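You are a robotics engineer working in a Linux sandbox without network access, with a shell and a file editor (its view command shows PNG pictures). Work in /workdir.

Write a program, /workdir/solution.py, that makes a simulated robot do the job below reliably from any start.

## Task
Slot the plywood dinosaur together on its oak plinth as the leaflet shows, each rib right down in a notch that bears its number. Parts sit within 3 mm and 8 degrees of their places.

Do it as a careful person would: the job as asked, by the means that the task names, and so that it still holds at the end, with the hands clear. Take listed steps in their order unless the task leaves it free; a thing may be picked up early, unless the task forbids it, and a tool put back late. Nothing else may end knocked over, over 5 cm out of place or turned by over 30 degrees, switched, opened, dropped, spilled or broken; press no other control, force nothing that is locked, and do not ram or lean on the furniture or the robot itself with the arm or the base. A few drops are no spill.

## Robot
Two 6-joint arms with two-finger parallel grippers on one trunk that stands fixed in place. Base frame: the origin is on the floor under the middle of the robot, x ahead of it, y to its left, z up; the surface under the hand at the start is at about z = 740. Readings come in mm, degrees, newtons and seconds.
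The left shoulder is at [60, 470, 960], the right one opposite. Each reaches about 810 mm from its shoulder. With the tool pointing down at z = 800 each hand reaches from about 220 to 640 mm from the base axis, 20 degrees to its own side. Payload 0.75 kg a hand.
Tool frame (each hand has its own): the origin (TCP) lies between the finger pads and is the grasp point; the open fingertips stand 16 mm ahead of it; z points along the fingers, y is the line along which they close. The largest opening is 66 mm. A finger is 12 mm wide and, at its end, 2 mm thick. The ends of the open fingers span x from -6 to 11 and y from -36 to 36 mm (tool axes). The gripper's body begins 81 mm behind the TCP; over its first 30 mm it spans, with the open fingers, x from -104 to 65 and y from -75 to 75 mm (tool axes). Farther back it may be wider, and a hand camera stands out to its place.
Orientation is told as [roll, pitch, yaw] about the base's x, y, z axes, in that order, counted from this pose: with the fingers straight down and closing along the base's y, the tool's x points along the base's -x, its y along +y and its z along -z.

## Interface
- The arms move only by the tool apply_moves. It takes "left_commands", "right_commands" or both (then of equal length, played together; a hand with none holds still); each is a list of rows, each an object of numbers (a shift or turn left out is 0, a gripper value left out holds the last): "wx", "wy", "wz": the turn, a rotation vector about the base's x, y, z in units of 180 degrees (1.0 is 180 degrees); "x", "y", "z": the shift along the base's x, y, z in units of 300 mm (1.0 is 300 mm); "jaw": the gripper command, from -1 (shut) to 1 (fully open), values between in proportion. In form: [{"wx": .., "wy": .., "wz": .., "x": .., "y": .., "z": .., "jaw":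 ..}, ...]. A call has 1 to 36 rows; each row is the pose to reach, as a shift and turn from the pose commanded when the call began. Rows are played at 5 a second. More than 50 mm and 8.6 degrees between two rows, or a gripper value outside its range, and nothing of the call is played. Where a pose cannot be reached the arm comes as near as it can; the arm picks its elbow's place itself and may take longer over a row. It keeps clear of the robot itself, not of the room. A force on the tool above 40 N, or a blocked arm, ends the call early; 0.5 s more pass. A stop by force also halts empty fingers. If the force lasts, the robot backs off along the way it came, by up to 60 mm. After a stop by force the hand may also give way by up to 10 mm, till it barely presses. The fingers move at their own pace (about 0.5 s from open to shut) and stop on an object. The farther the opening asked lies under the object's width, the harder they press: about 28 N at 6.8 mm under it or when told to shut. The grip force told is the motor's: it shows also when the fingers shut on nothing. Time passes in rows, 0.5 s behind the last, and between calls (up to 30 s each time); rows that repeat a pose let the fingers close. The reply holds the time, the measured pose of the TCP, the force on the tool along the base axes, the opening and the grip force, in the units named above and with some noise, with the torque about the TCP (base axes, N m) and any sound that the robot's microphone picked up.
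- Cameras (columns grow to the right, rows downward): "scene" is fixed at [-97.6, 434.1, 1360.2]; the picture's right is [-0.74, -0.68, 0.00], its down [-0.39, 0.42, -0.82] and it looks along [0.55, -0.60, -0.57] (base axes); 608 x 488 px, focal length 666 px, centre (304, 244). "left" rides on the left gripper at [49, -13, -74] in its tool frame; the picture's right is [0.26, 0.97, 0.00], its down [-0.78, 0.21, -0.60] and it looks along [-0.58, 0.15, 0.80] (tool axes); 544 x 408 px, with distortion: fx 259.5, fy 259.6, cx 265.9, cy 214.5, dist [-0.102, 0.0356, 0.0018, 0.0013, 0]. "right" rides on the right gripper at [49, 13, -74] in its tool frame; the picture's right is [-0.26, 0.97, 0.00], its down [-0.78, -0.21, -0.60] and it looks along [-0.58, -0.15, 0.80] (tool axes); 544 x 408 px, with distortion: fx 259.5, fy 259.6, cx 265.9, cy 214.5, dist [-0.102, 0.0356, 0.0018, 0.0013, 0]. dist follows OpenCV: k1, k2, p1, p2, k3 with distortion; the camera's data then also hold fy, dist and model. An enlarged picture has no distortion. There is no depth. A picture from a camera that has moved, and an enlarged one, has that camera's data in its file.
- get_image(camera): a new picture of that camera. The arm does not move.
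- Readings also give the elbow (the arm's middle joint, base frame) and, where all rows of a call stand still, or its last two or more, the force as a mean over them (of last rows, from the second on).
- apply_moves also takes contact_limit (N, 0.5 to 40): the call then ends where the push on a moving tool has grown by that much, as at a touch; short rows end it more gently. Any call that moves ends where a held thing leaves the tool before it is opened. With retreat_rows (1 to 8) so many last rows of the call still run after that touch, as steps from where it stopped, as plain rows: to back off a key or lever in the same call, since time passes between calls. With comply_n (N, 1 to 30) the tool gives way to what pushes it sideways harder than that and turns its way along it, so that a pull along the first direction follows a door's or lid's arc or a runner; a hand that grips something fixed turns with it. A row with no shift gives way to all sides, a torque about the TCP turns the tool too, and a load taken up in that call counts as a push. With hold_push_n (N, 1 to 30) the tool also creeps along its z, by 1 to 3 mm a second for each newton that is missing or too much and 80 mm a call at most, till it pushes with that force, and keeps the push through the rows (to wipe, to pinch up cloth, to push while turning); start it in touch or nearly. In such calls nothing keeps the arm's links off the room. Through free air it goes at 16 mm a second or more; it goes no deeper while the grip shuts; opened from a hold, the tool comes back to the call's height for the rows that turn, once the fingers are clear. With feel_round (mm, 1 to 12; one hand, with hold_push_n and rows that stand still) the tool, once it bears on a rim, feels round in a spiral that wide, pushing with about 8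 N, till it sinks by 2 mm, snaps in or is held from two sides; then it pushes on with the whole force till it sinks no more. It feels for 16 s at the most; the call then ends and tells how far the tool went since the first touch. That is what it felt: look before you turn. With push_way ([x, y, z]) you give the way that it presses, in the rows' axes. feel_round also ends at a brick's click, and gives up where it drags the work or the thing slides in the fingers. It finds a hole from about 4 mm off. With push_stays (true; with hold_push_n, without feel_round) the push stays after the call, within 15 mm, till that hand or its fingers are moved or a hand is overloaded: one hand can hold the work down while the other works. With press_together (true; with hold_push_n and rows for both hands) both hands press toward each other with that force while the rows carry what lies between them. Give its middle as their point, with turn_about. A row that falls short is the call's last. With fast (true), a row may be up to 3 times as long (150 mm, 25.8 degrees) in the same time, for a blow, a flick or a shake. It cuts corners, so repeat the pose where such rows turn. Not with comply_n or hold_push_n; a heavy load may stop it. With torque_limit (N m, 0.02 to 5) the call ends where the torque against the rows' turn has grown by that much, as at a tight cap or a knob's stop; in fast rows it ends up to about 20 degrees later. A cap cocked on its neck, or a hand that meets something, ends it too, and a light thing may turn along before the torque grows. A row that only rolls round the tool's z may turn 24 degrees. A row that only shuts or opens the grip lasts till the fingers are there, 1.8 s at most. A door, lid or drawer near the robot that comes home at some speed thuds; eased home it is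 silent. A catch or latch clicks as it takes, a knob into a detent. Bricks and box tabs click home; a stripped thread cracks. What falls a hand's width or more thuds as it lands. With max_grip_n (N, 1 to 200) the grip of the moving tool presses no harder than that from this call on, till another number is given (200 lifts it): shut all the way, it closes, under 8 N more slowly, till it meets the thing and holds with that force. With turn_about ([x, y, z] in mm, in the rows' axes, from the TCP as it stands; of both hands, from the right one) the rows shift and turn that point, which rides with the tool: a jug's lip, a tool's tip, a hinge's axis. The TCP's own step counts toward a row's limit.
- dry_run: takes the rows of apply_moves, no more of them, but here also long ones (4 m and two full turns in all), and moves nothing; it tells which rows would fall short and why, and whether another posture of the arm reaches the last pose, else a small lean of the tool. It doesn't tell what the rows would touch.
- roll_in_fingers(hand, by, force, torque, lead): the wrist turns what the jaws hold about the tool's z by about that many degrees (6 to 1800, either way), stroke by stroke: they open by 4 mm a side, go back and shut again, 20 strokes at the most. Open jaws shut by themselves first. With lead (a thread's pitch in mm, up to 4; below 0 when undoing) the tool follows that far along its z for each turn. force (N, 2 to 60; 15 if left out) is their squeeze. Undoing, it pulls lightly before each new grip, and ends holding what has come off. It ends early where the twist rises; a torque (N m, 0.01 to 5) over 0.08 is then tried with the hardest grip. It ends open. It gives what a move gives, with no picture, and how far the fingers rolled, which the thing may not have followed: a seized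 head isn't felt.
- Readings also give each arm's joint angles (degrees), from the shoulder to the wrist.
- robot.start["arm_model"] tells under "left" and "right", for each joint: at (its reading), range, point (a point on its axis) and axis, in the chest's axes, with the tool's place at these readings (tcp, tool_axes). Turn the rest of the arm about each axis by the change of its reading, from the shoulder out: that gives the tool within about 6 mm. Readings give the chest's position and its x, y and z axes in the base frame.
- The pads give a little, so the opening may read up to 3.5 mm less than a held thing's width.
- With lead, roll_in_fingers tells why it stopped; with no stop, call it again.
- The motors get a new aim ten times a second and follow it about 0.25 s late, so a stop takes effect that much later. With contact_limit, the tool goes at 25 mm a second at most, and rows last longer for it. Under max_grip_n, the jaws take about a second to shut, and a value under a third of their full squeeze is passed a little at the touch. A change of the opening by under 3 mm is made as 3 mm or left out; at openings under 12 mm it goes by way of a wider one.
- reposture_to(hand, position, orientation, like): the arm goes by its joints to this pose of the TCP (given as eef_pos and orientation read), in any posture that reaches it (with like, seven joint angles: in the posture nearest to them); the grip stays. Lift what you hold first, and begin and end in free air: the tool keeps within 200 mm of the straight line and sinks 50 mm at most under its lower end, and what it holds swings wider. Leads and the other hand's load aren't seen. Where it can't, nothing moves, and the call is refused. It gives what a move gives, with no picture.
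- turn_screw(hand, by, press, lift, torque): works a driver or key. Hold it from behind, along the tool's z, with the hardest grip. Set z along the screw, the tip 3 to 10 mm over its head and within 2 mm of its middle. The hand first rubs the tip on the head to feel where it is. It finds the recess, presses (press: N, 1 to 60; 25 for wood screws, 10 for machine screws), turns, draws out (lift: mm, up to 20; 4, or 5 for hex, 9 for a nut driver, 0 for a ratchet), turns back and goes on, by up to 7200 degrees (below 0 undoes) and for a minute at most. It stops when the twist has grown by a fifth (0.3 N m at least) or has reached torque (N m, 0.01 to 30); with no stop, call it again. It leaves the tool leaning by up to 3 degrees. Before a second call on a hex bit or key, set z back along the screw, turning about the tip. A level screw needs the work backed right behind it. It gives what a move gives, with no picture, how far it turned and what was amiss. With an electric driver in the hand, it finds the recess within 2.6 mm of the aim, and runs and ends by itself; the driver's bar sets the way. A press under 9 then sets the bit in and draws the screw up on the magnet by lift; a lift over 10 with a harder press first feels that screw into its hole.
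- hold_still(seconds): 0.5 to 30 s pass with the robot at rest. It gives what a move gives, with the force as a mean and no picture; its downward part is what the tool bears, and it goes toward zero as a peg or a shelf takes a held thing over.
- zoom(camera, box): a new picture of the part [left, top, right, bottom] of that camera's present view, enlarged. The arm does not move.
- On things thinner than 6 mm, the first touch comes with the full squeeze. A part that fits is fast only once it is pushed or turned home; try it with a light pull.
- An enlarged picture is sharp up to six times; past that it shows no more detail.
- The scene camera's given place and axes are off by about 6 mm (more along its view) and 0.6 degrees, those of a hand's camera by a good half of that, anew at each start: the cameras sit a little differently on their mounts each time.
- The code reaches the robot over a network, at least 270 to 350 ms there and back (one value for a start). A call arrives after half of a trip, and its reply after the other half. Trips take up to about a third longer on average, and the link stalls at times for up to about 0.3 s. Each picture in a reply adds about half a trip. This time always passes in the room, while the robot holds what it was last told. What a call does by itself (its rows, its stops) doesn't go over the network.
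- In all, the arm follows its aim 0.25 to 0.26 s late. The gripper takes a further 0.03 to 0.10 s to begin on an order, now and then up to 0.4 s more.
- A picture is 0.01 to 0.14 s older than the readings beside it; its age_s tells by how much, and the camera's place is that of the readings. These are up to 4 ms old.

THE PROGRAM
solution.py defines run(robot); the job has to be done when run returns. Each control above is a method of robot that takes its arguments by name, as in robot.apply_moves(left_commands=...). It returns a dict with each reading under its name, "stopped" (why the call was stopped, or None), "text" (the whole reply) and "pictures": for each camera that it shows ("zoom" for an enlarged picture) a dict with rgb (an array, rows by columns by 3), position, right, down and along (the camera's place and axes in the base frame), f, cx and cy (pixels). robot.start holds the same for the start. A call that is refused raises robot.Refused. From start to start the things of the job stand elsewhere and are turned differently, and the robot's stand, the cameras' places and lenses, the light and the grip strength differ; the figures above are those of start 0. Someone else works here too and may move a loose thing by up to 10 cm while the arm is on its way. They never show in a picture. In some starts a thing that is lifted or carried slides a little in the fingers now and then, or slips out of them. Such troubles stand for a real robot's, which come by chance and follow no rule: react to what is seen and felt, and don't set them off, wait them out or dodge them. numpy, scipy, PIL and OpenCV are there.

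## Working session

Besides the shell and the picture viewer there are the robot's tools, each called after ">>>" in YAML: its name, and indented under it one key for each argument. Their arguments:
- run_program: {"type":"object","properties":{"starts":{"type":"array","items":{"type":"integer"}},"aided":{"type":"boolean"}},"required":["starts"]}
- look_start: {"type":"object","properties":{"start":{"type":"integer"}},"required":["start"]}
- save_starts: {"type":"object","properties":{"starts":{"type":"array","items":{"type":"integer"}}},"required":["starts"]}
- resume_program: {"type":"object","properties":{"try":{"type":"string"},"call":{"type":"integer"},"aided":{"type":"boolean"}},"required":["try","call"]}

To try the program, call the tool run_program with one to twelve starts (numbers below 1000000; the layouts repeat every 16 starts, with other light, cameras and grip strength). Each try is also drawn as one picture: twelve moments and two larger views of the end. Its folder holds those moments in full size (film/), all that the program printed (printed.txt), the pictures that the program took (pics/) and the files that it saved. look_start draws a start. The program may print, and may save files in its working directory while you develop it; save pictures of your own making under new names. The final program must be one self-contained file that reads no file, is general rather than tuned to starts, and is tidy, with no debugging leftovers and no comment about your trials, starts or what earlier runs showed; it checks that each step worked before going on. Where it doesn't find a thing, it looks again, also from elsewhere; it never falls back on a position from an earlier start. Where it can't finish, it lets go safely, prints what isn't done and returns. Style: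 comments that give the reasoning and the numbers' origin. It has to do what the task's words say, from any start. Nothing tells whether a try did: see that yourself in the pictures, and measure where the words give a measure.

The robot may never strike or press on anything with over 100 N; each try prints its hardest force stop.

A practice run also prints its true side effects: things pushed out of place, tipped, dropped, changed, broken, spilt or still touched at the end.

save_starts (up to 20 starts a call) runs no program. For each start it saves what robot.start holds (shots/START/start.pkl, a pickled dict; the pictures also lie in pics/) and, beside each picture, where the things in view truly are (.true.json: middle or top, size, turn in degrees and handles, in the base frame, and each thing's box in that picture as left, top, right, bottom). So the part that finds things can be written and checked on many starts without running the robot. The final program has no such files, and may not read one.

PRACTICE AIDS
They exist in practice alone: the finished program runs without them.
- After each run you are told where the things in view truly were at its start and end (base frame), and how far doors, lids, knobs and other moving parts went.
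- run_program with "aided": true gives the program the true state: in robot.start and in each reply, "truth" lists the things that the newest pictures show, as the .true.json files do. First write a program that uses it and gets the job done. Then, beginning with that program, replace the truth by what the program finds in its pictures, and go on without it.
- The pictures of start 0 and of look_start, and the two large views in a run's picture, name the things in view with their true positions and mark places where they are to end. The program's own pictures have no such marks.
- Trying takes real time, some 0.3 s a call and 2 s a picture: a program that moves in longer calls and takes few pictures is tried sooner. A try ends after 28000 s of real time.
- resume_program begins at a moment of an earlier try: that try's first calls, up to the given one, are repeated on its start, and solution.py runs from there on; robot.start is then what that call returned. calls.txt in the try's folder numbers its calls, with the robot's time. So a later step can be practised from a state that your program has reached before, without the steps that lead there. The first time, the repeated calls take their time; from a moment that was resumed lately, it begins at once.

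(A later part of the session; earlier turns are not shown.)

>>> run_program:
  starts: [2,4,5,6,7,8,9,10,11,12,13,14]
  aided: true

```text
start 2: the program ran to its end; ended at 1196 s after 583 calls; force stops 1, the hardest at 40 N; side effects: none; picture: runs/033_start2/film.png
truly, at the start (base frame, mm): oak plinth middle [381.0, -328.0, 751.0], turned 108.0 degrees; leg frame middle [585.0, 5.0, 796.0], turned 0.0 degrees; leg frame middle [585.0, -645.0, 796.0], turned 0.0 degrees; dinosaur backbone middle [565.0, -329.0, 785.0], turned -90.0 degrees; size one rib middle [375.0, 5.0, 778.0], turned 0.0 degrees; size two rib middle [345.0, -645.0, 783.0], turned 0.0 degrees; size three rib middle [465.0, 5.0, 787.0], turned 0.0 degrees; size four rib middle [435.0, -645.0, 792.0], turned 0.0 degrees; size five rib middle [435.0, 5.0, 796.0], turned 0.0 degrees; size six rib middle [555.0, -645.0, 801.0], turned 0.0 degrees; size seven rib middle [525.0, 5.0, 805.0], turned 0.0 degrees; size seven rib middle [495.0, -645.0, 805.0], turned 0.0 degrees; size six rib middle [555.0, 5.0, 801.0], turned 0.0 degrees; size five rib middle [525.0, -645.0, 796.0], turned 0.0 degrees; size four rib middle [495.0, 5.0, 792.0], turned 0.0 degrees; size three rib middle [465.0, -645.0, 787.0], turned 0.0 degrees
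truly, at the end (base frame, mm): oak plinth middle [381.0, -328.0, 751.0], turned 108.0 degrees; leg frame middle [361.0, -265.0, 800.0], turned 108.0 degrees; leg frame middle [402.0, -390.0, 800.0], turned -72.0 degrees; dinosaur backbone middle [385.0, -337.0, 843.0], turned -72.0 degrees; size one rib middle [337.0, -192.0, 840.0], turned -72.0 degrees; size two rib middle [419.0, -443.0, 844.0], turned -72.0 degrees; size three rib middle [351.0, -234.0, 849.0], turned -71.0 degrees; size four rib middle [406.0, -401.0, 856.0], turned -71.0 degrees; size five rib middle [364.0, -275.0, 862.0], turned -72.0 degrees; size six rib middle [392.0, -359.0, 867.0], turned -72.0 degrees; size seven rib middle [385.0, -338.0, 869.0], turned -72.0 degrees; size seven rib middle [378.0, -317.0, 869.0], turned -72.0 degrees; size six rib middle [371.0, -296.0, 867.0], turned -72.0 degrees; size five rib middle [399.0, -380.0, 862.0], turned -72.0 degrees; size four rib middle [357.0, -255.0, 856.0], turned -71.0 degrees; size three rib middle [413.0, -422.0, 849.0], turned -72.0 degrees
done at 583 real 1702

start 4: the program ran to its end; ended at 1338 s after 629 calls; force stops 1, the hardest at 40 N; side effects: none; picture: runs/033_start4/film.png
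truly, at the start (base frame, mm): oak plinth middle [398.0, -185.0, 751.0], turned 80.0 degrees; leg frame middle [535.0, 55.0, 796.0], turned 0.0 degrees; leg frame middle [535.0, -595.0, 796.0], turned 0.0 degrees; dinosaur backbone middle [515.0, -279.0, 785.0], turned -90.0 degrees; size one rib middle [325.0, 55.0, 778.0], turned 0.0 degrees; size two rib middle [295.0, -595.0, 783.0], turned 0.0 degrees; size three rib middle [415.0, 55.0, 787.0], turned 0.0 degrees; size four rib middle [385.0, -595.0, 792.0], turned 0.0 degrees; size five rib middle [385.0, 55.0, 796.0], turned 0.0 degrees; size six rib middle [505.0, -595.0, 801.0], turned 0.0 degrees; size seven rib middle [475.0, 55.0, 805.0], turned 0.0 degrees; size seven rib middle [445.0, -595.0, 805.0], turned 0.0 degrees; size six rib middle [505.0, 55.0, 801.0], turned 0.0 degrees; size five rib middle [475.0, -595.0, 796.0], turned 0.0 degrees; size four rib middle [445.0, 55.0, 792.0], turned 0.0 degrees; size three rib middle [415.0, -595.0, 787.0], turned 0.0 degrees
truly, at the end (base frame, mm): oak plinth middle [398.0, -185.0, 751.0], turned 80.0 degrees; leg frame middle [410.0, -120.0, 800.0], turned 80.0 degrees; leg frame middle [387.0, -250.0, 800.0], turned -100.0 degrees; dinosaur backbone middle [397.0, -195.0, 843.0], turned -100.0 degrees; size one rib middle [423.0, -44.0, 840.0], turned -100.0 degrees; size two rib middle [377.0, -304.0, 844.0], turned -100.0 degrees; size three rib middle [416.0, -88.0, 849.0], turned -100.0 degrees; size four rib middle [385.0, -261.0, 856.0], turned -100.0 degrees; size five rib middle [408.0, -131.0, 862.0], turned -100.0 degrees; size six rib middle [393.0, -218.0, 867.0], turned -100.0 degrees; size seven rib middle [400.0, -174.0, 869.0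], turned -100.0 degrees; size seven rib middle [396.0, -196.0, 869.0], turned -100.0 degrees; size six rib middle [404.0, -153.0, 867.0], turned -100.0 degrees; size five rib middle [389.0, -240.0, 862.0], turned -100.0 degrees; size four rib middle [412.0, -109.0, 856.0], turned -100.0 degrees; size three rib middle [381.0, -283.0, 849.0], turned 80.0 degrees
done at 629 real 1874

start 5: the program ran to its end; ended at 1255 s after 602 calls; force stops 0; side effects: none; picture: runs/033_start5/film.png
truly, at the start (base frame, mm): oak plinth middle [378.0, -140.0, 751.0], turned -109.0 degrees; leg frame middle [535.0, 205.0, 796.0], turned 0.0 degrees; leg frame middle [535.0, -445.0, 796.0], turned 0.0 degrees; dinosaur backbone middle [515.0, -129.0, 785.0], turned -90.0 degrees; size one rib middle [325.0, 205.0, 778.0], turned 0.0 degrees; size two rib middle [295.0, -445.0, 783.0], turned 0.0 degrees; size three rib middle [415.0, 205.0, 787.0], turned 0.0 degrees; size four rib middle [385.0, -445.0, 792.0], turned 0.0 degrees; size five rib middle [385.0, 205.0, 796.0], turned 0.0 degrees; size six rib middle [505.0, -445.0, 801.0], turned 0.0 degrees; size seven rib middle [475.0, 205.0, 805.0], turned 0.0 degrees; size seven rib middle [445.0, -445.0, 805.0], turned 0.0 degrees; size six rib middle [505.0, 205.0, 801.0], turned 0.0 degrees; size five rib middle [475.0, -445.0, 796.0], turned 0.0 degrees; size four rib middle [445.0, 205.0, 792.0], turned 0.0 degrees; size three rib middle [415.0, -445.0, 787.0], turned 0.0 degrees
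truly, at the end (base frame, mm): oak plinth middle [377.0, -140.0, 751.0], turned -109.0 degrees; leg frame middle [399.0, -77.0, 800.0], turned 71.0 degrees; leg frame middle [356.0, -202.0, 800.0], turned -109.0 degrees; dinosaur backbone middle [374.0, -148.0, 843.0], turned -109.0 degrees; size one rib middle [425.0, -5.0, 840.0], turned 70.0 degrees; size two rib middle [337.0, -254.0, 844.0], turned -109.0 degrees; size three rib middle [410.0, -46.0, 849.0], turned 70.0 degrees; size four rib middle [351.0, -212.0, 856.0], turned -109.0 degrees; size five rib middle [396.0, -88.0, 862.0], turned -110.0 degrees; size seven rib middle [373.0, -150.0, 869.0], turned -110.0 degrees; size seven rib middle [381.0, -129.0, 869.0], turned -110.0 degrees; size six rib middle [388.0, -108.0, 867.0], turned -110.0 degrees; size four rib middle [403.0, -67.0, 856.0], turned 70.0 degrees; size three rib middle [344.0, -233.0, 849.0], turned -109.0 degrees; size two rib middle [417.0, -25.0, 844.0], turned 69.0 degrees; size one rib middle [330.0, -275.0, 840.0], turned -109.0 degrees
done at 602 real 1800

start 6: the program ran to its end; ended at 1441 s after 661 calls; force stops 0; side effects: none; picture: runs/033_start6/film.png
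truly, at the start (base frame, mm): oak plinth middle [371.0, -173.0, 751.0], turned 101.0 degrees; leg frame middle [535.0, 155.0, 796.0], turned 0.0 degrees; leg frame middle [535.0, -495.0, 796.0], turned 0.0 degrees; dinosaur backbone middle [515.0, -179.0, 785.0], turned -90.0 degrees; size one rib middle [325.0, 155.0, 778.0], turned 0.0 degrees; size two rib middle [295.0, -495.0, 783.0], turned 0.0 degrees; size three rib middle [415.0, 155.0, 787.0], turned 0.0 degrees; size four rib middle [385.0, -495.0, 792.0], turned 0.0 degrees; size five rib middle [385.0, 155.0, 796.0], turned 0.0 degrees; size six rib middle [505.0, -495.0, 801.0], turned 0.0 degrees; size seven rib middle [475.0, 155.0, 805.0], turned 0.0 degrees; size seven rib middle [445.0, -495.0, 805.0], turned 0.0 degrees; size six rib middle [505.0, 155.0, 801.0], turned 0.0 degrees; size five rib middle [475.0, -495.0, 796.0], turned 0.0 degrees; size four rib middle [445.0, 155.0, 792.0], turned 0.0 degrees; size three rib middle [415.0, -495.0, 787.0], turned 0.0 degrees
truly, at the end (base frame, mm): oak plinth middle [371.0, -173.0, 751.0], turned 101.0 degrees; leg frame middle [357.0, -108.0, 800.0], turned 101.0 degrees; leg frame middle [383.0, -237.0, 800.0], turned 101.0 degrees; dinosaur backbone middle [372.0, -182.0, 843.0], turned -79.0 degrees; size one rib middle [342.0, -33.0, 840.0], turned -79.0 degrees; size two rib middle [394.0, -291.0, 844.0], turned -78.0 degrees; size three rib middle [351.0, -76.0, 849.0], turned -78.0 degrees; size four rib middle [385.0, -248.0, 856.0], turned -78.0 degrees; size five rib middle [359.0, -119.0, 862.0], turned -78.0 degrees; size six rib middle [377.0, -205.0, 867.0], turned -78.0 degrees; size seven rib middle [368.0, -162.0, 869.0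], turned -78.0 degrees; size seven rib middle [372.0, -184.0, 869.0], turned -78.0 degrees; size six rib middle [364.0, -141.0, 867.0], turned -78.0 degrees; size five rib middle [381.0, -227.0, 862.0], turned -78.0 degrees; size four rib middle [355.0, -97.0, 856.0], turned -78.0 degrees; size three rib middle [390.0, -270.0, 849.0], turned -78.0 degrees
done at 661 real 1964

start 7: the program ran to its end; ended at 1180 s after 572 calls; force stops 0; side effects: none; picture: runs/033_start7/film.png
truly, at the start (base frame, mm): oak plinth middle [359.0, -318.0, 751.0], turned -108.0 degrees; leg frame middle [585.0, 5.0, 796.0], turned 0.0 degrees; leg frame middle [585.0, -645.0, 796.0], turned 0.0 degrees; dinosaur backbone middle [565.0, -329.0, 785.0], turned -90.0 degrees; size one rib middle [375.0, 5.0, 778.0], turned 0.0 degrees; size two rib middle [345.0, -645.0, 783.0], turned 0.0 degrees; size three rib middle [465.0, 5.0, 787.0], turned 0.0 degrees; size four rib middle [435.0, -645.0, 792.0], turned 0.0 degrees; size five rib middle [435.0, 5.0, 796.0], turned 0.0 degrees; size six rib middle [555.0, -645.0, 801.0], turned 0.0 degrees; size seven rib middle [525.0, 5.0, 805.0], turned 0.0 degrees; size seven rib middle [495.0, -645.0, 805.0], turned 0.0 degrees; size six rib middle [555.0, 5.0, 801.0], turned 0.0 degrees; size five rib middle [525.0, -645.0, 796.0], turned 0.0 degrees; size four rib middle [495.0, 5.0, 792.0], turned 0.0 degrees; size three rib middle [465.0, -645.0, 787.0], turned 0.0 degrees
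truly, at the end (base frame, mm): oak plinth middle [359.0, -318.0, 751.0], turned -108.0 degrees; leg frame middle [380.0, -255.0, 800.0], turned 71.0 degrees; leg frame middle [338.0, -380.0, 800.0], turned -108.0 degrees; dinosaur backbone middle [356.0, -326.0, 843.0], turned -108.0 degrees; size one rib middle [404.0, -182.0, 840.0], turned -108.0 degrees; size two rib middle [321.0, -432.0, 844.0], turned -108.0 degrees; size three rib middle [390.0, -224.0, 849.0], turned -108.0 degrees; size four rib middle [334.0, -390.0, 856.0], turned -108.0 degrees; size five rib middle [376.0, -265.0, 862.0], turned -108.0 degrees; size six rib middle [349.0, -349.0, 867.0], turned -108.0 degrees; size seven rib middle [363.0, -307.0, 869.0], turned -108.0 degrees; size seven rib middle [356.0, -328.0, 869.0], turned -108.0 degrees; size six rib middle [369.0, -286.0, 867.0], turned -108.0 degrees; size five rib middle [342.0, -370.0, 862.0], turned -108.0 degrees; size four rib middle [383.0, -244.0, 856.0], turned -108.0 degrees; size three rib middle [328.0, -411.0, 849.0], turned 72.0 degrees
done at 572 real 1705

start 8: the program ran to its end; ended at 583 s after 281 calls; force stops 0; side effects: none; picture: runs/033_start8/film.png
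truly, at the start (base frame, mm): oak plinth middle [429.0, -284.0, 751.0], turned -71.0 degrees; leg frame middle [635.0, 55.0, 796.0], turned 0.0 degrees; leg frame middle [635.0, -595.0, 796.0], turned 0.0 degrees; dinosaur backbone middle [615.0, -279.0, 785.0], turned -90.0 degrees; size one rib middle [425.0, 55.0, 778.0], turned 0.0 degrees; size two rib middle [395.0, -595.0, 783.0], turned 0.0 degrees; size three rib middle [515.0, 55.0, 787.0], turned 0.0 degrees; size four rib middle [485.0, -595.0, 792.0], turned 0.0 degrees; size five rib middle [485.0, 55.0, 796.0], turned 0.0 degrees; size six rib middle [605.0, -595.0, 801.0], turned 0.0 degrees; size seven rib middle [575.0, 55.0, 805.0], turned 0.0 degrees; size seven rib middle [545.0, -595.0, 805.0], turned 0.0 degrees; size six rib middle [605.0, 55.0, 801.0], turned 0.0 degrees; size five rib middle [575.0, -595.0, 796.0], turned 0.0 degrees; size four rib middle [545.0, 55.0, 792.0], turned 0.0 degrees; size three rib middle [515.0, -595.0, 787.0], turned 0.0 degrees
truly, at the end (base frame, mm): oak plinth middle [428.0, -284.0, 751.0], turned -71.0 degrees; leg frame middle [407.0, -222.0, 800.0], turned -71.0 degrees; leg frame middle [450.0, -347.0, 800.0], turned 109.0 degrees; dinosaur backbone middle [432.0, -293.0, 843.0], turned -71.0 degrees; size one rib middle [425.0, 55.0, 778.0], turned 0.0 degrees; size two rib middle [395.0, -595.0, 783.0], turned 0.0 degrees; size three rib middle [515.0, 55.0, 787.0], turned 0.0 degrees; size four rib middle [485.0, -595.0, 792.0], turned 0.0 degrees; size five rib middle [485.0, 55.0, 796.0], turned 0.0 degrees; size six rib middle [605.0, -595.0, 801.0], turned 0.0 degrees; size seven rib middle [575.0, 55.0, 805.0], turned 0.0 degrees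; size seven rib middle [545.0, -595.0, 805.0], turned 0.0 degrees; size six rib middle [605.0, 55.0, 801.0], turned 0.0 degrees; size five rib middle [575.0, -595.0, 796.0], turned 0.0 degrees; size four rib middle [545.0, 55.0, 792.0], turned 0.0 degrees; size three rib middle [515.0, -595.0, 787.0], turned 0.0 degrees
TROUBLE seat 3: Trouble('the fingers do not get round the rib 1') at 281 real 744

start 9: the program ran to its end; ended at 1376 s after 666 calls; force stops 4, the hardest at 40 N; side effects: none; picture: runs/033_start9/film.png
truly, at the start (base frame, mm): oak plinth middle [464.0, -330.0, 751.0], turned 76.0 degrees; leg frame middle [635.0, 55.0, 796.0], turned 0.0 degrees; leg frame middle [635.0, -595.0, 796.0], turned 0.0 degrees; dinosaur backbone middle [615.0, -279.0, 785.0], turned -90.0 degrees; size one rib middle [425.0, 55.0, 778.0], turned 0.0 degrees; size two rib middle [395.0, -595.0, 783.0], turned 0.0 degrees; size three rib middle [515.0, 55.0, 787.0], turned 0.0 degrees; size four rib middle [485.0, -595.0, 792.0], turned 0.0 degrees; size five rib middle [485.0, 55.0, 796.0], turned 0.0 degrees; size six rib middle [605.0, -595.0, 801.0], turned 0.0 degrees; size seven rib middle [575.0, 55.0, 805.0], turned 0.0 degrees; size seven rib middle [545.0, -595.0, 805.0], turned 0.0 degrees; size six rib middle [605.0, 55.0, 801.0], turned 0.0 degrees; size five rib middle [575.0, -595.0, 796.0], turned 0.0 degrees; size four rib middle [545.0, 55.0, 792.0], turned 0.0 degrees; size three rib middle [515.0, -595.0, 787.0], turned 0.0 degrees
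truly, at the end (base frame, mm): oak plinth middle [464.0, -330.0, 751.0], turned 76.0 degrees; leg frame middle [448.0, -394.0, 800.0], turned 76.0 degrees; dinosaur backbone middle [461.0, -340.0, 843.0], turned -104.0 degrees; size one rib middle [499.0, -192.0, 840.0], turned -104.0 degrees; size two rib middle [434.0, -448.0, 844.0], turned -104.0 degrees; size three rib middle [488.0, -234.0, 849.0], turned -104.0 degrees; size four rib middle [445.0, -405.0, 856.0], turned -104.0 degrees; size five rib middle [477.0, -277.0, 862.0], turned -105.0 degrees; size six rib middle [472.0, -298.0, 867.0], turned 76.0 degrees; size seven rib middle [461.0, -341.0, 869.0], turned -105.0 degrees; size seven rib middle [467.0, -320.0, 869.0], turned -105.0 degrees; size five rib middle [450.0, -384.0, 862.0], turned -105.0 degrees; size four rib middle [483.0, -256.0, 856.0], turned -105.0 degrees; size three rib middle [439.0, -426.0, 849.0], turned -105.0 degrees; size two rib middle [494.0, -213.0, 844.0], turned -105.0 degrees; size one rib middle [428.0, -469.0, 840.0], turned -105.0 degrees
done at 666 real 1947

start 10: the program ran to its end; ended at 1365 s after 654 calls; force stops 0; side effects: none; picture: runs/033_start10/film.png
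truly, at the start (base frame, mm): oak plinth middle [395.0, -280.0, 751.0], turned -71.0 degrees; leg frame middle [585.0, 5.0, 796.0], turned 0.0 degrees; leg frame middle [585.0, -645.0, 796.0], turned 0.0 degrees; dinosaur backbone middle [565.0, -329.0, 785.0], turned -90.0 degrees; size one rib middle [375.0, 5.0, 778.0], turned 0.0 degrees; size two rib middle [345.0, -645.0, 783.0], turned 0.0 degrees; size three rib middle [465.0, 5.0, 787.0], turned 0.0 degrees; size four rib middle [435.0, -645.0, 792.0], turned 0.0 degrees; size five rib middle [435.0, 5.0, 796.0], turned 0.0 degrees; size six rib middle [555.0, -645.0, 801.0], turned 0.0 degrees; size seven rib middle [525.0, 5.0, 805.0], turned 0.0 degrees; size seven rib middle [495.0, -645.0, 805.0], turned 0.0 degrees; size six rib middle [555.0, 5.0, 801.0], turned 0.0 degrees; size five rib middle [525.0, -645.0, 796.0], turned 0.0 degrees; size four rib middle [495.0, 5.0, 792.0], turned 0.0 degrees; size three rib middle [465.0, -645.0, 787.0], turned 0.0 degrees
truly, at the end (base frame, mm): oak plinth middle [395.0, -280.0, 751.0], turned -71.0 degrees; leg frame middle [374.0, -217.0, 800.0], turned 109.0 degrees; leg frame middle [416.0, -342.0, 800.0], turned -71.0 degrees; dinosaur backbone middle [398.0, -289.0, 843.0], turned -71.0 degrees; size one rib middle [350.0, -144.0, 840.0], turned -71.0 degrees; size two rib middle [433.0, -394.0, 844.0], turned -71.0 degrees; size three rib middle [364.0, -186.0, 849.0], turned -72.0 degrees; size four rib middle [419.0, -353.0, 856.0], turned -71.0 degrees; size five rib middle [378.0, -228.0, 862.0], turned -71.0 degrees; size six rib middle [405.0, -311.0, 867.0], turned -71.0 degrees; size seven rib middle [392.0, -269.0, 869.0], turned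 -71.0 degrees; size seven rib middle [399.0, -290.0, 869.0], turned -72.0 degrees; size six rib middle [385.0, -248.0, 867.0], turned -71.0 degrees; size five rib middle [412.0, -332.0, 862.0], turned -71.0 degrees; size four rib middle [371.0, -207.0, 856.0], turned -71.0 degrees; size three rib middle [426.0, -373.0, 849.0], turned 109.0 degrees
done at 654 real 1925

start 11: the program ran to its end; ended at 1237 s after 594 calls; force stops 0; side effects: none; picture: runs/033_start11/film.png
truly, at the start (base frame, mm): oak plinth middle [383.0, -271.0, 751.0], turned 66.0 degrees; leg frame middle [585.0, 5.0, 796.0], turned 0.0 degrees; leg frame middle [585.0, -645.0, 796.0], turned 0.0 degrees; dinosaur backbone middle [565.0, -329.0, 785.0], turned -90.0 degrees; size one rib middle [375.0, 5.0, 778.0], turned 0.0 degrees; size two rib middle [345.0, -645.0, 783.0], turned 0.0 degrees; size three rib middle [465.0, 5.0, 787.0], turned 0.0 degrees; size four rib middle [435.0, -645.0, 792.0], turned 0.0 degrees; size five rib middle [435.0, 5.0, 796.0], turned 0.0 degrees; size six rib middle [555.0, -645.0, 801.0], turned 0.0 degrees; size seven rib middle [525.0, 5.0, 805.0], turned 0.0 degrees; size seven rib middle [495.0, -645.0, 805.0], turned 0.0 degrees; size six rib middle [555.0, 5.0, 801.0], turned 0.0 degrees; size five rib middle [525.0, -645.0, 796.0], turned 0.0 degrees; size four rib middle [495.0, 5.0, 792.0], turned 0.0 degrees; size three rib middle [465.0, -645.0, 787.0], turned 0.0 degrees
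truly, at the end (base frame, mm): oak plinth middle [383.0, -271.0, 751.0], turned 66.0 degrees; leg frame middle [409.0, -211.0, 800.0], turned 66.0 degrees; leg frame middle [356.0, -332.0, 800.0], turned -114.0 degrees; dinosaur backbone middle [379.0, -280.0, 843.0], turned -114.0 degrees; size one rib middle [441.0, -141.0, 840.0], turned -113.0 degrees; size two rib middle [334.0, -383.0, 844.0], turned -113.0 degrees; size three rib middle [423.0, -181.0, 849.0], turned -113.0 degrees; size four rib middle [352.0, -342.0, 856.0], turned -113.0 degrees; size five rib middle [405.0, -221.0, 862.0], turned -113.0 degrees; size six rib middle [370.0, -302.0, 867.0], turned -113.0 degrees; size seven rib middle [387.0, -262.0, 869.0], turned -113.0 degrees; size seven rib middle [379.0, -282.0, 869.0], turned -113.0 degrees; size six rib middle [396.0, -242.0, 867.0], turned -113.0 degrees; size five rib middle [361.0, -322.0, 862.0], turned -113.0 degrees; size four rib middle [414.0, -201.0, 856.0], turned -113.0 degrees; size three rib middle [343.0, -363.0, 849.0], turned 66.0 degrees
done at 594 real 1718

start 12: the program ran to its end; ended at 1348 s after 651 calls; force stops 0; side effects: none; picture: runs/033_start12/film.png
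truly, at the start (base frame, mm): oak plinth middle [380.0, -114.0, 751.0], turned -70.0 degrees; leg frame middle [535.0, 155.0, 796.0], turned 0.0 degrees; leg frame middle [535.0, -495.0, 796.0], turned 0.0 degrees; dinosaur backbone middle [515.0, -179.0, 785.0], turned -90.0 degrees; size one rib middle [325.0, 155.0, 778.0], turned 0.0 degrees; size two rib middle [295.0, -495.0, 783.0], turned 0.0 degrees; size three rib middle [415.0, 155.0, 787.0], turned 0.0 degrees; size four rib middle [385.0, -495.0, 792.0], turned 0.0 degrees; size five rib middle [385.0, 155.0, 796.0], turned 0.0 degrees; size seven rib middle [475.0, 155.0, 805.0], turned 0.0 degrees; size seven rib middle [445.0, -495.0, 805.0], turned 0.0 degrees; size six rib middle [505.0, 155.0, 801.0], turned 0.0 degrees; size four rib middle [445.0, 155.0, 792.0], turned 0.0 degrees; size three rib middle [415.0, -495.0, 787.0], turned 0.0 degrees; size two rib middle [355.0, 155.0, 783.0], turned 0.0 degrees; size one rib middle [355.0, -495.0, 778.0], turned 0.0 degrees
truly, at the end (base frame, mm): oak plinth middle [380.0, -114.0, 751.0], turned -70.0 degrees; leg frame middle [357.0, -52.0, 800.0], turned 110.0 degrees; leg frame middle [403.0, -176.0, 800.0], turned -70.0 degrees; dinosaur backbone middle [383.0, -123.0, 843.0], turned -70.0 degrees; size one rib middle [331.0, 20.0, 840.0], turned -71.0 degrees; size two rib middle [422.0, -228.0, 844.0], turned 110.0 degrees; size three rib middle [346.0, -21.0, 849.0], turned -70.0 degrees; size four rib middle [407.0, -186.0, 856.0], turned 110.0 degrees; size five rib middle [361.0, -63.0, 862.0], turned -69.0 degrees; size six rib middle [392.0, -145.0, 867.0], turned 111.0 degrees; size seven rib middle [376.0, -103.0, 869.0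], turned -69.0 degrees; size seven rib middle [384.0, -125.0, 869.0], turned 110.0 degrees; size six rib middle [369.0, -83.0, 867.0], turned -70.0 degrees; size five rib middle [399.0, -166.0, 862.0], turned 110.0 degrees; size four rib middle [353.0, -42.0, 856.0], turned -70.0 degrees; size three rib middle [414.0, -207.0, 849.0], turned -69.0 degrees
done at 651 real 1906

start 13: the program ran to its end; ended at 1326 s after 649 calls; force stops 1, the hardest at 40 N; side effects: none; picture: runs/033_start13/film.png
truly, at the start (base frame, mm): oak plinth middle [428.0, -310.0, 751.0], turned -99.0 degrees; leg frame middle [635.0, 55.0, 796.0], turned 0.0 degrees; leg frame middle [635.0, -595.0, 796.0], turned 0.0 degrees; dinosaur backbone middle [615.0, -279.0, 785.0], turned -90.0 degrees; size one rib middle [425.0, 55.0, 778.0], turned 0.0 degrees; size two rib middle [395.0, -595.0, 783.0], turned 0.0 degrees; size three rib middle [515.0, 55.0, 787.0], turned 0.0 degrees; size four rib middle [485.0, -595.0, 792.0], turned 0.0 degrees; size five rib middle [485.0, 55.0, 796.0], turned 0.0 degrees; size six rib middle [605.0, -595.0, 801.0], turned 0.0 degrees; size seven rib middle [575.0, 55.0, 805.0], turned 0.0 degrees; size seven rib middle [545.0, -595.0, 805.0], turned 0.0 degrees; size six rib middle [605.0, 55.0, 801.0], turned 0.0 degrees; size five rib middle [575.0, -595.0, 796.0], turned 0.0 degrees; size four rib middle [545.0, 55.0, 792.0], turned 0.0 degrees; size three rib middle [515.0, -595.0, 787.0], turned 0.0 degrees
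truly, at the end (base frame, mm): oak plinth middle [427.0, -309.0, 751.0], turned -99.0 degrees; leg frame middle [437.0, -244.0, 800.0], turned -99.0 degrees; leg frame middle [417.0, -375.0, 800.0], turned 81.0 degrees; dinosaur backbone middle [426.0, -319.0, 843.0], turned -99.0 degrees; size one rib middle [449.0, -168.0, 840.0], turned -99.0 degrees; size two rib middle [409.0, -429.0, 844.0], turned 82.0 degrees; size three rib middle [442.0, -212.0, 849.0], turned -99.0 degrees; size four rib middle [415.0, -385.0, 856.0], turned 81.0 degrees; size five rib middle [436.0, -255.0, 862.0], turned -99.0 degrees; size six rib middle [432.0, -277.0, 867.0], turned 81.0 degrees; size seven rib middle [425.0, -320.0, 869.0], turned -98.0 degrees; size seven rib middle [429.0, -299.0, 869.0], turned 82.0 degrees; size six rib middle [422.0, -342.0, 867.0], turned -98.0 degrees; size five rib middle [419.0, -364.0, 862.0], turned 82.0 degrees; size four rib middle [439.0, -233.0, 856.0], turned -98.0 degrees; size three rib middle [412.0, -407.0, 849.0], turned 82.0 degrees
done at 649 real 1866

start 14: the program ran to its end; ended at 1414 s after 665 calls; force stops 0; side effects: none; picture: runs/033_start14/film.png
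truly, at the start (base frame, mm): oak plinth middle [380.0, -139.0, 751.0], turned -77.0 degrees; leg frame middle [535.0, 155.0, 796.0], turned 0.0 degrees; leg frame middle [535.0, -495.0, 796.0], turned 0.0 degrees; dinosaur backbone middle [515.0, -179.0, 785.0], turned -90.0 degrees; size one rib middle [325.0, 155.0, 778.0], turned 0.0 degrees; size two rib middle [295.0, -495.0, 783.0], turned 0.0 degrees; size three rib middle [415.0, 155.0, 787.0], turned 0.0 degrees; size four rib middle [385.0, -495.0, 792.0], turned 0.0 degrees; size five rib middle [385.0, 155.0, 796.0], turned 0.0 degrees; size six rib middle [505.0, -495.0, 801.0], turned 0.0 degrees; size seven rib middle [475.0, 155.0, 805.0], turned 0.0 degrees; size seven rib middle [445.0, -495.0, 805.0], turned 0.0 degrees; size six rib middle [505.0, 155.0, 801.0], turned 0.0 degrees; size five rib middle [475.0, -495.0, 796.0], turned 0.0 degrees; size four rib middle [445.0, 155.0, 792.0], turned 0.0 degrees; size three rib middle [415.0, -495.0, 787.0], turned 0.0 degrees
truly, at the end (base frame, mm): oak plinth middle [380.0, -139.0, 751.0], turned -77.0 degrees; leg frame middle [365.0, -75.0, 800.0], turned 103.0 degrees; leg frame middle [395.0, -204.0, 800.0], turned -77.0 degrees; dinosaur backbone middle [382.0, -149.0, 843.0], turned -77.0 degrees; size one rib middle [347.0, 0.0, 840.0], turned 103.0 degrees; size two rib middle [408.0, -257.0, 844.0], turned -77.0 degrees; size three rib middle [357.0, -43.0, 849.0], turned 103.0 degrees; size four rib middle [398.0, -214.0, 856.0], turned -77.0 degrees; size five rib middle [367.0, -86.0, 862.0], turned -77.0 degrees; size six rib middle [388.0, -172.0, 867.0], turned -77.0 degrees; size seven rib middle [377.0, -129.0, 869.0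], turned -77.0 degrees; size seven rib middle [383.0, -150.0, 869.0], turned -77.0 degrees; size six rib middle [372.0, -107.0, 867.0], turned -77.0 degrees; size five rib middle [393.0, -193.0, 862.0], turned -77.0 degrees; size four rib middle [362.0, -64.0, 856.0], turned -77.0 degrees; size three rib middle [403.0, -236.0, 849.0], turned 104.0 degrees
done at 665 real 1994
```

```bash
cd /workdir; ls; wc -l src/* dev/*.py; cat build.sh; cp -r src src_v2
```

```text
__pycache__
build.sh
dev
dump.py
mont.py
pics
runs
shots
solution.py
src
src_v1
start0
    95 src/00_head.py
   132 src/10_solids.py
    82 src/20_kit.py
   240 src/30_vision.py
   317 src/40_arm.py
   223 src/50_bench.py
   404 src/60_job.py
    48 dev/an1.py
    17 dev/an10.py
    10 dev/an11.py
    10 dev/an12.py
    10 dev/an13.py
    21 dev/an2.py
    20 dev/an3.py
    11 dev/an4.py
    25 dev/an5.py
    11 dev/an6.py
     9 dev/an7.py
    33 dev/an8.py
    10 dev/an9.py
    41 dev/base0.py
    84 dev/base1.py
    18 dev/full.py
    24 dev/off.py
    18 dev/plan0.py
    18 dev/plan1.py
     9 dev/plan2.py
     7 dev/plan3.py
    40 dev/plan4.py
    17 dev/plan5.py
    10 dev/plan6.py
    25 dev/shapes0.py
    77 dev/spy.py
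    13 dev/t1.py
    23 dev/t10.py
    22 dev/t11.py
    10 dev/t12.py
    11 dev/t2.py
    48 dev/t3.py
    25 dev/t4.py
    11 dev/t5.py
    15 dev/t6.py
    15 dev/t7.py
    15 dev/t8.py
    22 dev/t9.py
   233 dev/vis1.py
  2579 total
#!/bin/bash
# ./build.sh [dev tail files]; without tails: the final program, with the #DEV lines left out
cd /workdir
if [ $# -eq 0 ]; then cat src/*.py | grep -v '#DEV' > solution.py; else cat src/*.py "$@" > solution.py; fi
python3 -m py_compile solution.py
```

```bash
cd /workdir; cat src/00_head.py src/10_solids.py src/20_kit.py
```

```text
"""Slots the plywood dinosaur together on its oak plinth, in the leaflet's order.

Lengths are in mm and poses are 4 x 4 matrices.
"""
import functools
import itertools

import cv2
import numpy as np
from scipy.optimize import least_squares, linear_sum_assignment
from scipy.spatial import ConvexHull
from scipy.spatial.transform import Rotation


class Trouble(Exception):
    """A step did not work; the text says what was seen or felt."""


# ---------------------------------------------------------------- poses

def twist(six):
    """The pose made of a shift and a rotation vector."""
    pose = np.eye(4)
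    pose[:3, :3] = cv2.Rodrigues(np.array(six[3:], float))[0]
    pose[:3, 3] = six[:3]
    return pose


def untwist(pose):
    return np.r_[pose[:3, 3], Rotation.from_matrix(pose[:3, :3]).as_rotvec()]


def shift(x=0.0, y=0.0, z=0.0):
    return twist([x, y, z, 0, 0, 0])


def turn(x=0.0, y=0.0, z=0.0):
    """A turn about the origin, as a rotation vector in degrees."""
    return twist(np.radians([0, 0, 0, x, y, z]))


def frame(origin, axes):
    """The pose with the given origin and (rounded) x, y and z axes."""
    u, _, v = np.linalg.svd(np.array(axes, float).T)
    pose = shift(*origin)
    pose[:3, :3] = u @ v
    return pose


def inverse(pose):
    back = np.eye(4)
    back[:3, :3] = pose[:3, :3].T
    back[:3, 3] = -pose[:3, 3] @ pose[:3, :3]
    return back


def place(pose, points):
    return np.asarray(points, float) @ pose[:3, :3].T + pose[:3, 3]


def step_to(goal, pose):
    """The shift and turn, along the outer axes, that take pose to goal."""
    return np.r_[goal[:3, 3] - pose[:3, 3], untwist(goal @ inverse(pose))[3:]]


def stepped(pose, six):
    return shift(*(pose[:3, 3] + six[:3])) @ twist(np.r_[0, 0, 0, six[3:]]) @ shift(*-pose[:3, 3]) @ pose


def apart(one, other):
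    """How far two poses differ: mm and degrees."""
    six = step_to(one, other)
    return np.linalg.norm(six[:3]), np.degrees(np.linalg.norm(six[3:]))


def line(start, end, mm, degrees):
    """Poses from start (left out) to end, at most so many mm and degrees apart."""
    count = int(np.ceil(max(np.max(np.divide(apart(start, end), (mm, degrees))), 1)))
    six = step_to(end, start)
    return [stepped(start, six * (k + 1) / count) for k in range(count)]


def heading(pose):
    """The direction of a pose's x axis over the table, in degrees."""
    return np.degrees(np.arctan2(pose[1, 0], pose[0, 0]))


def leeway(mm, degrees, pivot=np.eye(4)):
    """How a body may be off: standard deviations along and about the axes of a pivot in it,
    as a matrix that turns unit errors into twists of the body."""
    axes = pivot[:3, :3]
    carry = np.block([[axes, np.cross(pivot[:3, 3], axes.T).T], [np.zeros((3, 3)), axes]])
    return carry * np.r_[np.broadcast_to(mm, 3), np.radians(np.broadcast_to(degrees, 3))]


# ---------------------------------------------------------------- solids and bodies

BACKDROP, FACE, CUT, STAINED, HOLE, OAK, OAK_SIDE, RIM, BLACK = range(9)
# How the materials look beside the grey table, measured in hand camera pictures as logarithms:
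# brightness, red over green, green over blue. Differences of these ignore light and colour cast.
LOOKS = np.array([[0, 0, 0], [-.2, .17, .36], [.15, .16, .34], [-.7, .18, .15], [-1.2, .18, .2],
                  [-.2, .28, .34], [-.8, .27, .32], [-.3, .16, .32], [-1.2, 0, 0]])


def dotted(segments, pitch):
    """Points along straight edges, and the edges' directions there."""
    points, tangents = [], []
    for start, end in segments:
        length = np.linalg.norm(end - start)
        count = max(1, round(length / pitch))
        points += [start + (end - start) * (k + .5) / count for k in range(count)]
        tangents += [(end - start) / length] * count
    return np.array(points), np.array(tangents)


class Board:
    """A board cut to an outline. It stands in the x-z plane, or lies flat with its top at z = 0."""

    def __init__(self, outline, thickness, flat=False, holes=(), face=FACE, side=CUT, pitch=2.0):
        self.axes = np.eye(3) if flat else np.array([[1., 0, 0], [0, 0, -1], [0, 1, 0]])
        low, high = (-thickness, 0) if flat else (-thickness / 2, thickness / 2)
        self.outline, self.face, self.side = np.array(outline, float), face, side
        self.sides = np.roll(self.outline, -1, 0) - self.outline
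        self.holes = np.array(holes, float).reshape(-1, 2, 2)
        self.box = np.array([[*self.outline.min(0), low], [*self.outline.max(0), high]])
        rings = [np.c_[self.outline, np.full(len(self.outline), level)] for level in (low, high)]
        rings += [np.array([(a, b, high), (c, b, high), (c, d, high), (a, d, high)])
                  for (a, b), (c, d) in self.holes]
        rings = [ring @ self.axes.T for ring in rings]
        self.corners = np.vstack(rings[:2])
        segments = [pair for ring in rings for pair in zip(ring, np.roll(ring, -1, 0))]
        self.points, self.tangents = dotted(segments + list(zip(*rings[:2])), pitch)
        self.skin = np.vstack([self.corners, self.points])

    def outside(self, points):
        """About how far points lie outside (below zero: inside)."""
        points = points @ self.axes
        beyond = np.maximum(self.box[0] - points, points - self.box[1])
        far = beyond.max(1)
        near = np.flatnonzero(far < 15)
        away = points[near, None, :2] - self.outline
        share = np.clip((away * self.sides).sum(2) / (self.sides ** 2).sum(1), 0, 1)
        rim = np.linalg.norm(away - share[..., None] * self.sides, axis=2).min(1)
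        # A point is within the outline if an odd number of sides pass on its right.
        share = away[..., 1] / (self.sides[:, 1] + 1e-12)
        inside = ((share >= 0) & (share < 1) & (away[..., 0] < share * self.sides[:, 0])).sum(1) % 2 == 1
        far[near] = np.maximum(np.where(inside, -rim, rim), beyond[near, 2])
        return far

    def cast(self, origin, rays):
        """Where rays from the origin first hit: depth (in ray lengths), facet and material."""
        depth, facet, material = np.full(len(rays), np.inf), *np.zeros((2, len(rays)), int)
        origin, rays = origin @ self.axes, rays @ self.axes + 1e-12
        slabs = (self.box[:, None] - origin) / rays
        enter, leave = np.maximum(slabs.min(0), 0), slabs.max(0)
        near = np.flatnonzero(enter.max(1) < leave.min(1))
        rays, enter, leave = rays[near], enter[near, 2:], leave[near, 2:]
        away = self.outline - origin[:2]
        slant = rays[:, :1] * self.sides[:, 1] - rays[:, 1:2] * self.sides[:, 0] + 1e-12
        reach = (away[:, 0] * self.sides[:, 1] - away[:, 1] * self.sides[:, 0]) / slant
        share = (away[:, 0] * rays[:, 1:2] - away[:, 1] * rays[:, :1]) / slant
        crossed = (share >= 0) & (share < 1)
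        # An odd number of crossings before the ray enters the board's plane: it lands on the face.
        on_face = (crossed & (reach < enter)).sum(1) % 2 == 1
        reach = np.where(crossed & (reach >= enter) & (reach < leave), reach, np.inf)
        spot = (origin[:2] + enter * rays[:, :2])[:, None]
        in_hole = ((spot > self.holes[:, 0]) & (spot < self.holes[:, 1])).all(2).any(1)
        depth[near] = np.where(on_face, enter[:, 0], reach.min(1))
        facet[near] = np.where(on_face, -1, reach.argmin(1))
        material[near] = np.where(on_face, np.where(in_hole, HOLE, self.face), self.side)
        return depth, facet, material


class Lump:
    """A convex piece of a black gripper. Only the edges listed are known well enough to be fitted."""

    def __init__(self, corners, edges=()):
        self.corners = np.array(corners, float)
        self.planes = np.unique(ConvexHull(self.corners).equations.round(6), axis=0)
        self.points, self.tangents = (dotted(self.corners[list(edges)], 1.0) if edges
                                      else np.zeros((2, 0, 3)))
        self.skin = np.vstack([self.corners, dotted(itertools.combinations(self.corners, 2), 15)[0]])

    def outside(self, points):
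        """About how far points lie outside (below zero: inside)."""
        return (points @ self.planes[:, :3].T + self.planes[:, 3]).max(-1)

    def cast(self, origin, rays):
        slant = rays @ self.planes[:, :3].T + 1e-12
        reach = -(self.planes[:, :3] @ origin + self.planes[:, 3]) / slant
        enter = np.where(slant < 0, reach, -np.inf).max(1)
        leave = np.where(slant > 0, reach, np.inf).min(1)
        depth = np.where((enter < leave) & (enter > 0), enter, np.inf)
        return depth, np.zeros(len(rays), int), np.full(len(rays), BLACK)


class Body:
    """A solid (or a bare frame) with its pose in its parent; without a parent, in the room."""

    def __init__(self, solid=None, local=np.eye(4), parent=None, name=""):
        self.solid, self.local, self.parent, self.name = solid, local, parent, name

    @property
    def pose(self):
        return self.local if self.parent is None else self.parent.pose @ self.local

    def rides_on(self, other):
        return self is other or (self.parent is not None and self.parent.rides_on(other))

    def hang_on(self, parent):
        """Changes the parent without moving."""
        self.local = self.pose if parent is None else inverse(parent.pose) @ self.pose
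        self.parent = parent


def corners_of(bodies):
    return np.vstack([place(body.pose, body.solid.corners) for body in bodies])


def clearance(bodies, others):
    """About how far some bodies stay from others (below zero: they collide)."""
    if not others:
        return np.inf
    points = np.vstack([place(body.pose, body.solid.skin) for body in others])
    return min(body.solid.outside(place(inverse(body.pose), points)).min() for body in bodies)


# ---------------------------------------------------------------- the kit, as measured in close-ups

PLY = 6.0            # thickness of every part
SLOT = 3.3           # half the width of every slot and notch
LEG_PITCH = 66.0     # mortises, and the notches under the backbone, from the middle
SUNK = 12.0          # depth of the racks' slots and of the mortises
RACK_SLOTS = np.arange(-120, 121, 30)
# The backbone's notches from head to tail, for ribs 1 to 7, ribs 7 to 1 and the two spikes.
NOTCHES = np.r_[np.arange(-143, 144, 22), 169, 195]
RISE = [29, 34, 41, 49.4, 57.4, 63.75, 67.1]
FLOORS = np.r_[RISE, RISE[::-1], 23.8, 21.4]
TOOTH = 11.0         # height of the teeth over the notches' floors


def mirrored(half):
    return [*half, *[(-x, z) for x, z in half[::-1] if x > 0]]


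def oblong(x, y):
    return [(-x, -y), (x, -y), (x, y), (-x, y)]


def rib_outline(size):
    width, slot, crest = 16 + 5 * size, 18 + 6 * size, 23 + 3 * size
    neck, plate = slot + 14, 9.5 + size / 2
    return mirrored([(0, neck + crest), (plate, neck + .66 * crest), (plate, neck + .36 * crest), (7, neck),
                     (.55 * width, neck - 4), (.9 * width, 19 + 5 * size), (width, 9 + 3 * size),
                     (.62 * width + 7.1, 0), (.62 * width - 1.4, 0), (.65 * width - 1.5, 2 + 3 * size),
                     (.43 * width, 5 + 5 * size), (5.4, slot - 13), (SLOT, slot - 10), (SLOT, slot)])


def backbone_outline():
    def notch(at, floor, fore, aft, way):
        return [(at - 6, fore), (at - SLOT, fore - 3 * way), (at - SLOT, floor),
                (at + SLOT, floor), (at + SLOT, aft - 3 * way), (at + 6, aft)]

    def back(at):
        return np.interp(at, np.r_[-166, NOTCHES, 212], np.r_[34.5, FLOORS + TOOTH, 30])

    points = [(-217.5, 21), (-200.8, 34.5), (-182.8, 39), (-166.3, 34.5)]
    for at, floor in zip(NOTCHES, FLOORS):
        points += notch(at, floor, back(at - 6), back(at + 6), 1)
    points += [(212, 30), (236, 37.5), (216, 15.3), (192, 7), (169, 8.7), (143, 11.3), (121, 14), (99, 17)]
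    belly = [(77, 20.5), *notch(LEG_PITCH, 34, 23.3, 21.7, -1)[::-1], (55, 24.5), (33, 28.2), (11, 30)]
    points += mirrored(belly) + [(-99, 17), (-121, 14), (-143, 11.3), (-166.8, 8.3)]
    return points + [(-178.8, 2.5), (-208.8, .5), (-211.5, 7), (-195.5, 11.3), (-215.5, 12.3)]


SHAPES = {f"rib {size}": Board(rib_outline(size), PLY) for size in range(1, 8)}
SHAPES["leg frame"] = Board(mirrored([(SLOT, 88), (SLOT, 97), (5.8, 100), (20, 100), (34, 86), (40, 58), (38, 12),
                                      (37, 0), (21, 0), (20, 12), (22, 48), (14, 66), (0, 70)]), PLY)
SHAPES["spike"] = Board(mirrored([(8, 38), (27.7, 62), (15, 22), (15, 0), (5.4, 0), (5.4, 9), (SLOT, 12), (SLOT, 22)]),
                        PLY)
BACKBONE = Board(backbone_outline(), PLY)
PLINTH = Board(mirrored([(148, -60), (160, -48), (160, 48), (148, 60)]), 22, True,
               [((x - 3.5, y - 9.5), (x + 3.5, y + 9.5)) for x, y in oblong(LEG_PITCH, 29)], OAK, OAK_SIDE, 3)
RACK = Board(oblong(140, 55), 18, True, [((x - 3.4, -46), (x + 3.4, 46)) for x in RACK_SLOTS], STAINED, RIM, 3)
STAND = Board(oblong(85, 25), 6, True, (), STAINED, RIM, 3)
UPRIGHT = Board([(-24, 0), (24, 0), (16, 45), (-16, 45)], PLY, face=STAINED)

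# The gripper in its tool frame. A finger is given for y > 0, with its pad at y = 0.
TIP = 16.0
PAD = shift(3.6, 0, TIP)   # midway between the fingers' ends


def sections(*levels):
    """The corners of oblong cross sections, each given as z, its range of x and its range of y."""
    return [(x, y, z) for z, across, thick in levels for y in thick for x in across]


FINGER = [Lump(sections((TIP, (-1.36, 8.65), (0, 1.56)), (-14, (-11.8, 14.6), (2.85, 15.1))),
               [(0, 1), (2, 3), (0, 2), (1, 3), (0, 4), (1, 5), (2, 6), (3, 7)]),
          Lump(sections((-14, (-11.8, 14.6), (2.85, 15.1)), (-33, (-20, 18.5), (4.5, 23.5)))),
          Lump(sections((-33, (-20, 18.5), (4.5, 23.5)), (-50, (-29, 27), (6.5, 26)), (-75, (-22, 18), (7, 26))))]
GRIPPER = [Lump(sections((near, across, (-half, half)), (far, across, (-half, half))))
           for near, far, across, half in ((-75, -102, (-26, 18), 75),      # rail
                                           (-75, -96, (18, 65), 25),        # camera
                                           (-95, -142, (-120, -26), 25),    # housing opposite the camera
                                           (-102, -230, (-42, 25), 38))]    # wrist
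LIMB = Lump(sections((0, (-40, 40), (-40, 40)), (300, (-40, 40), (-40, 40))))   # the forearm, from the wrist
```

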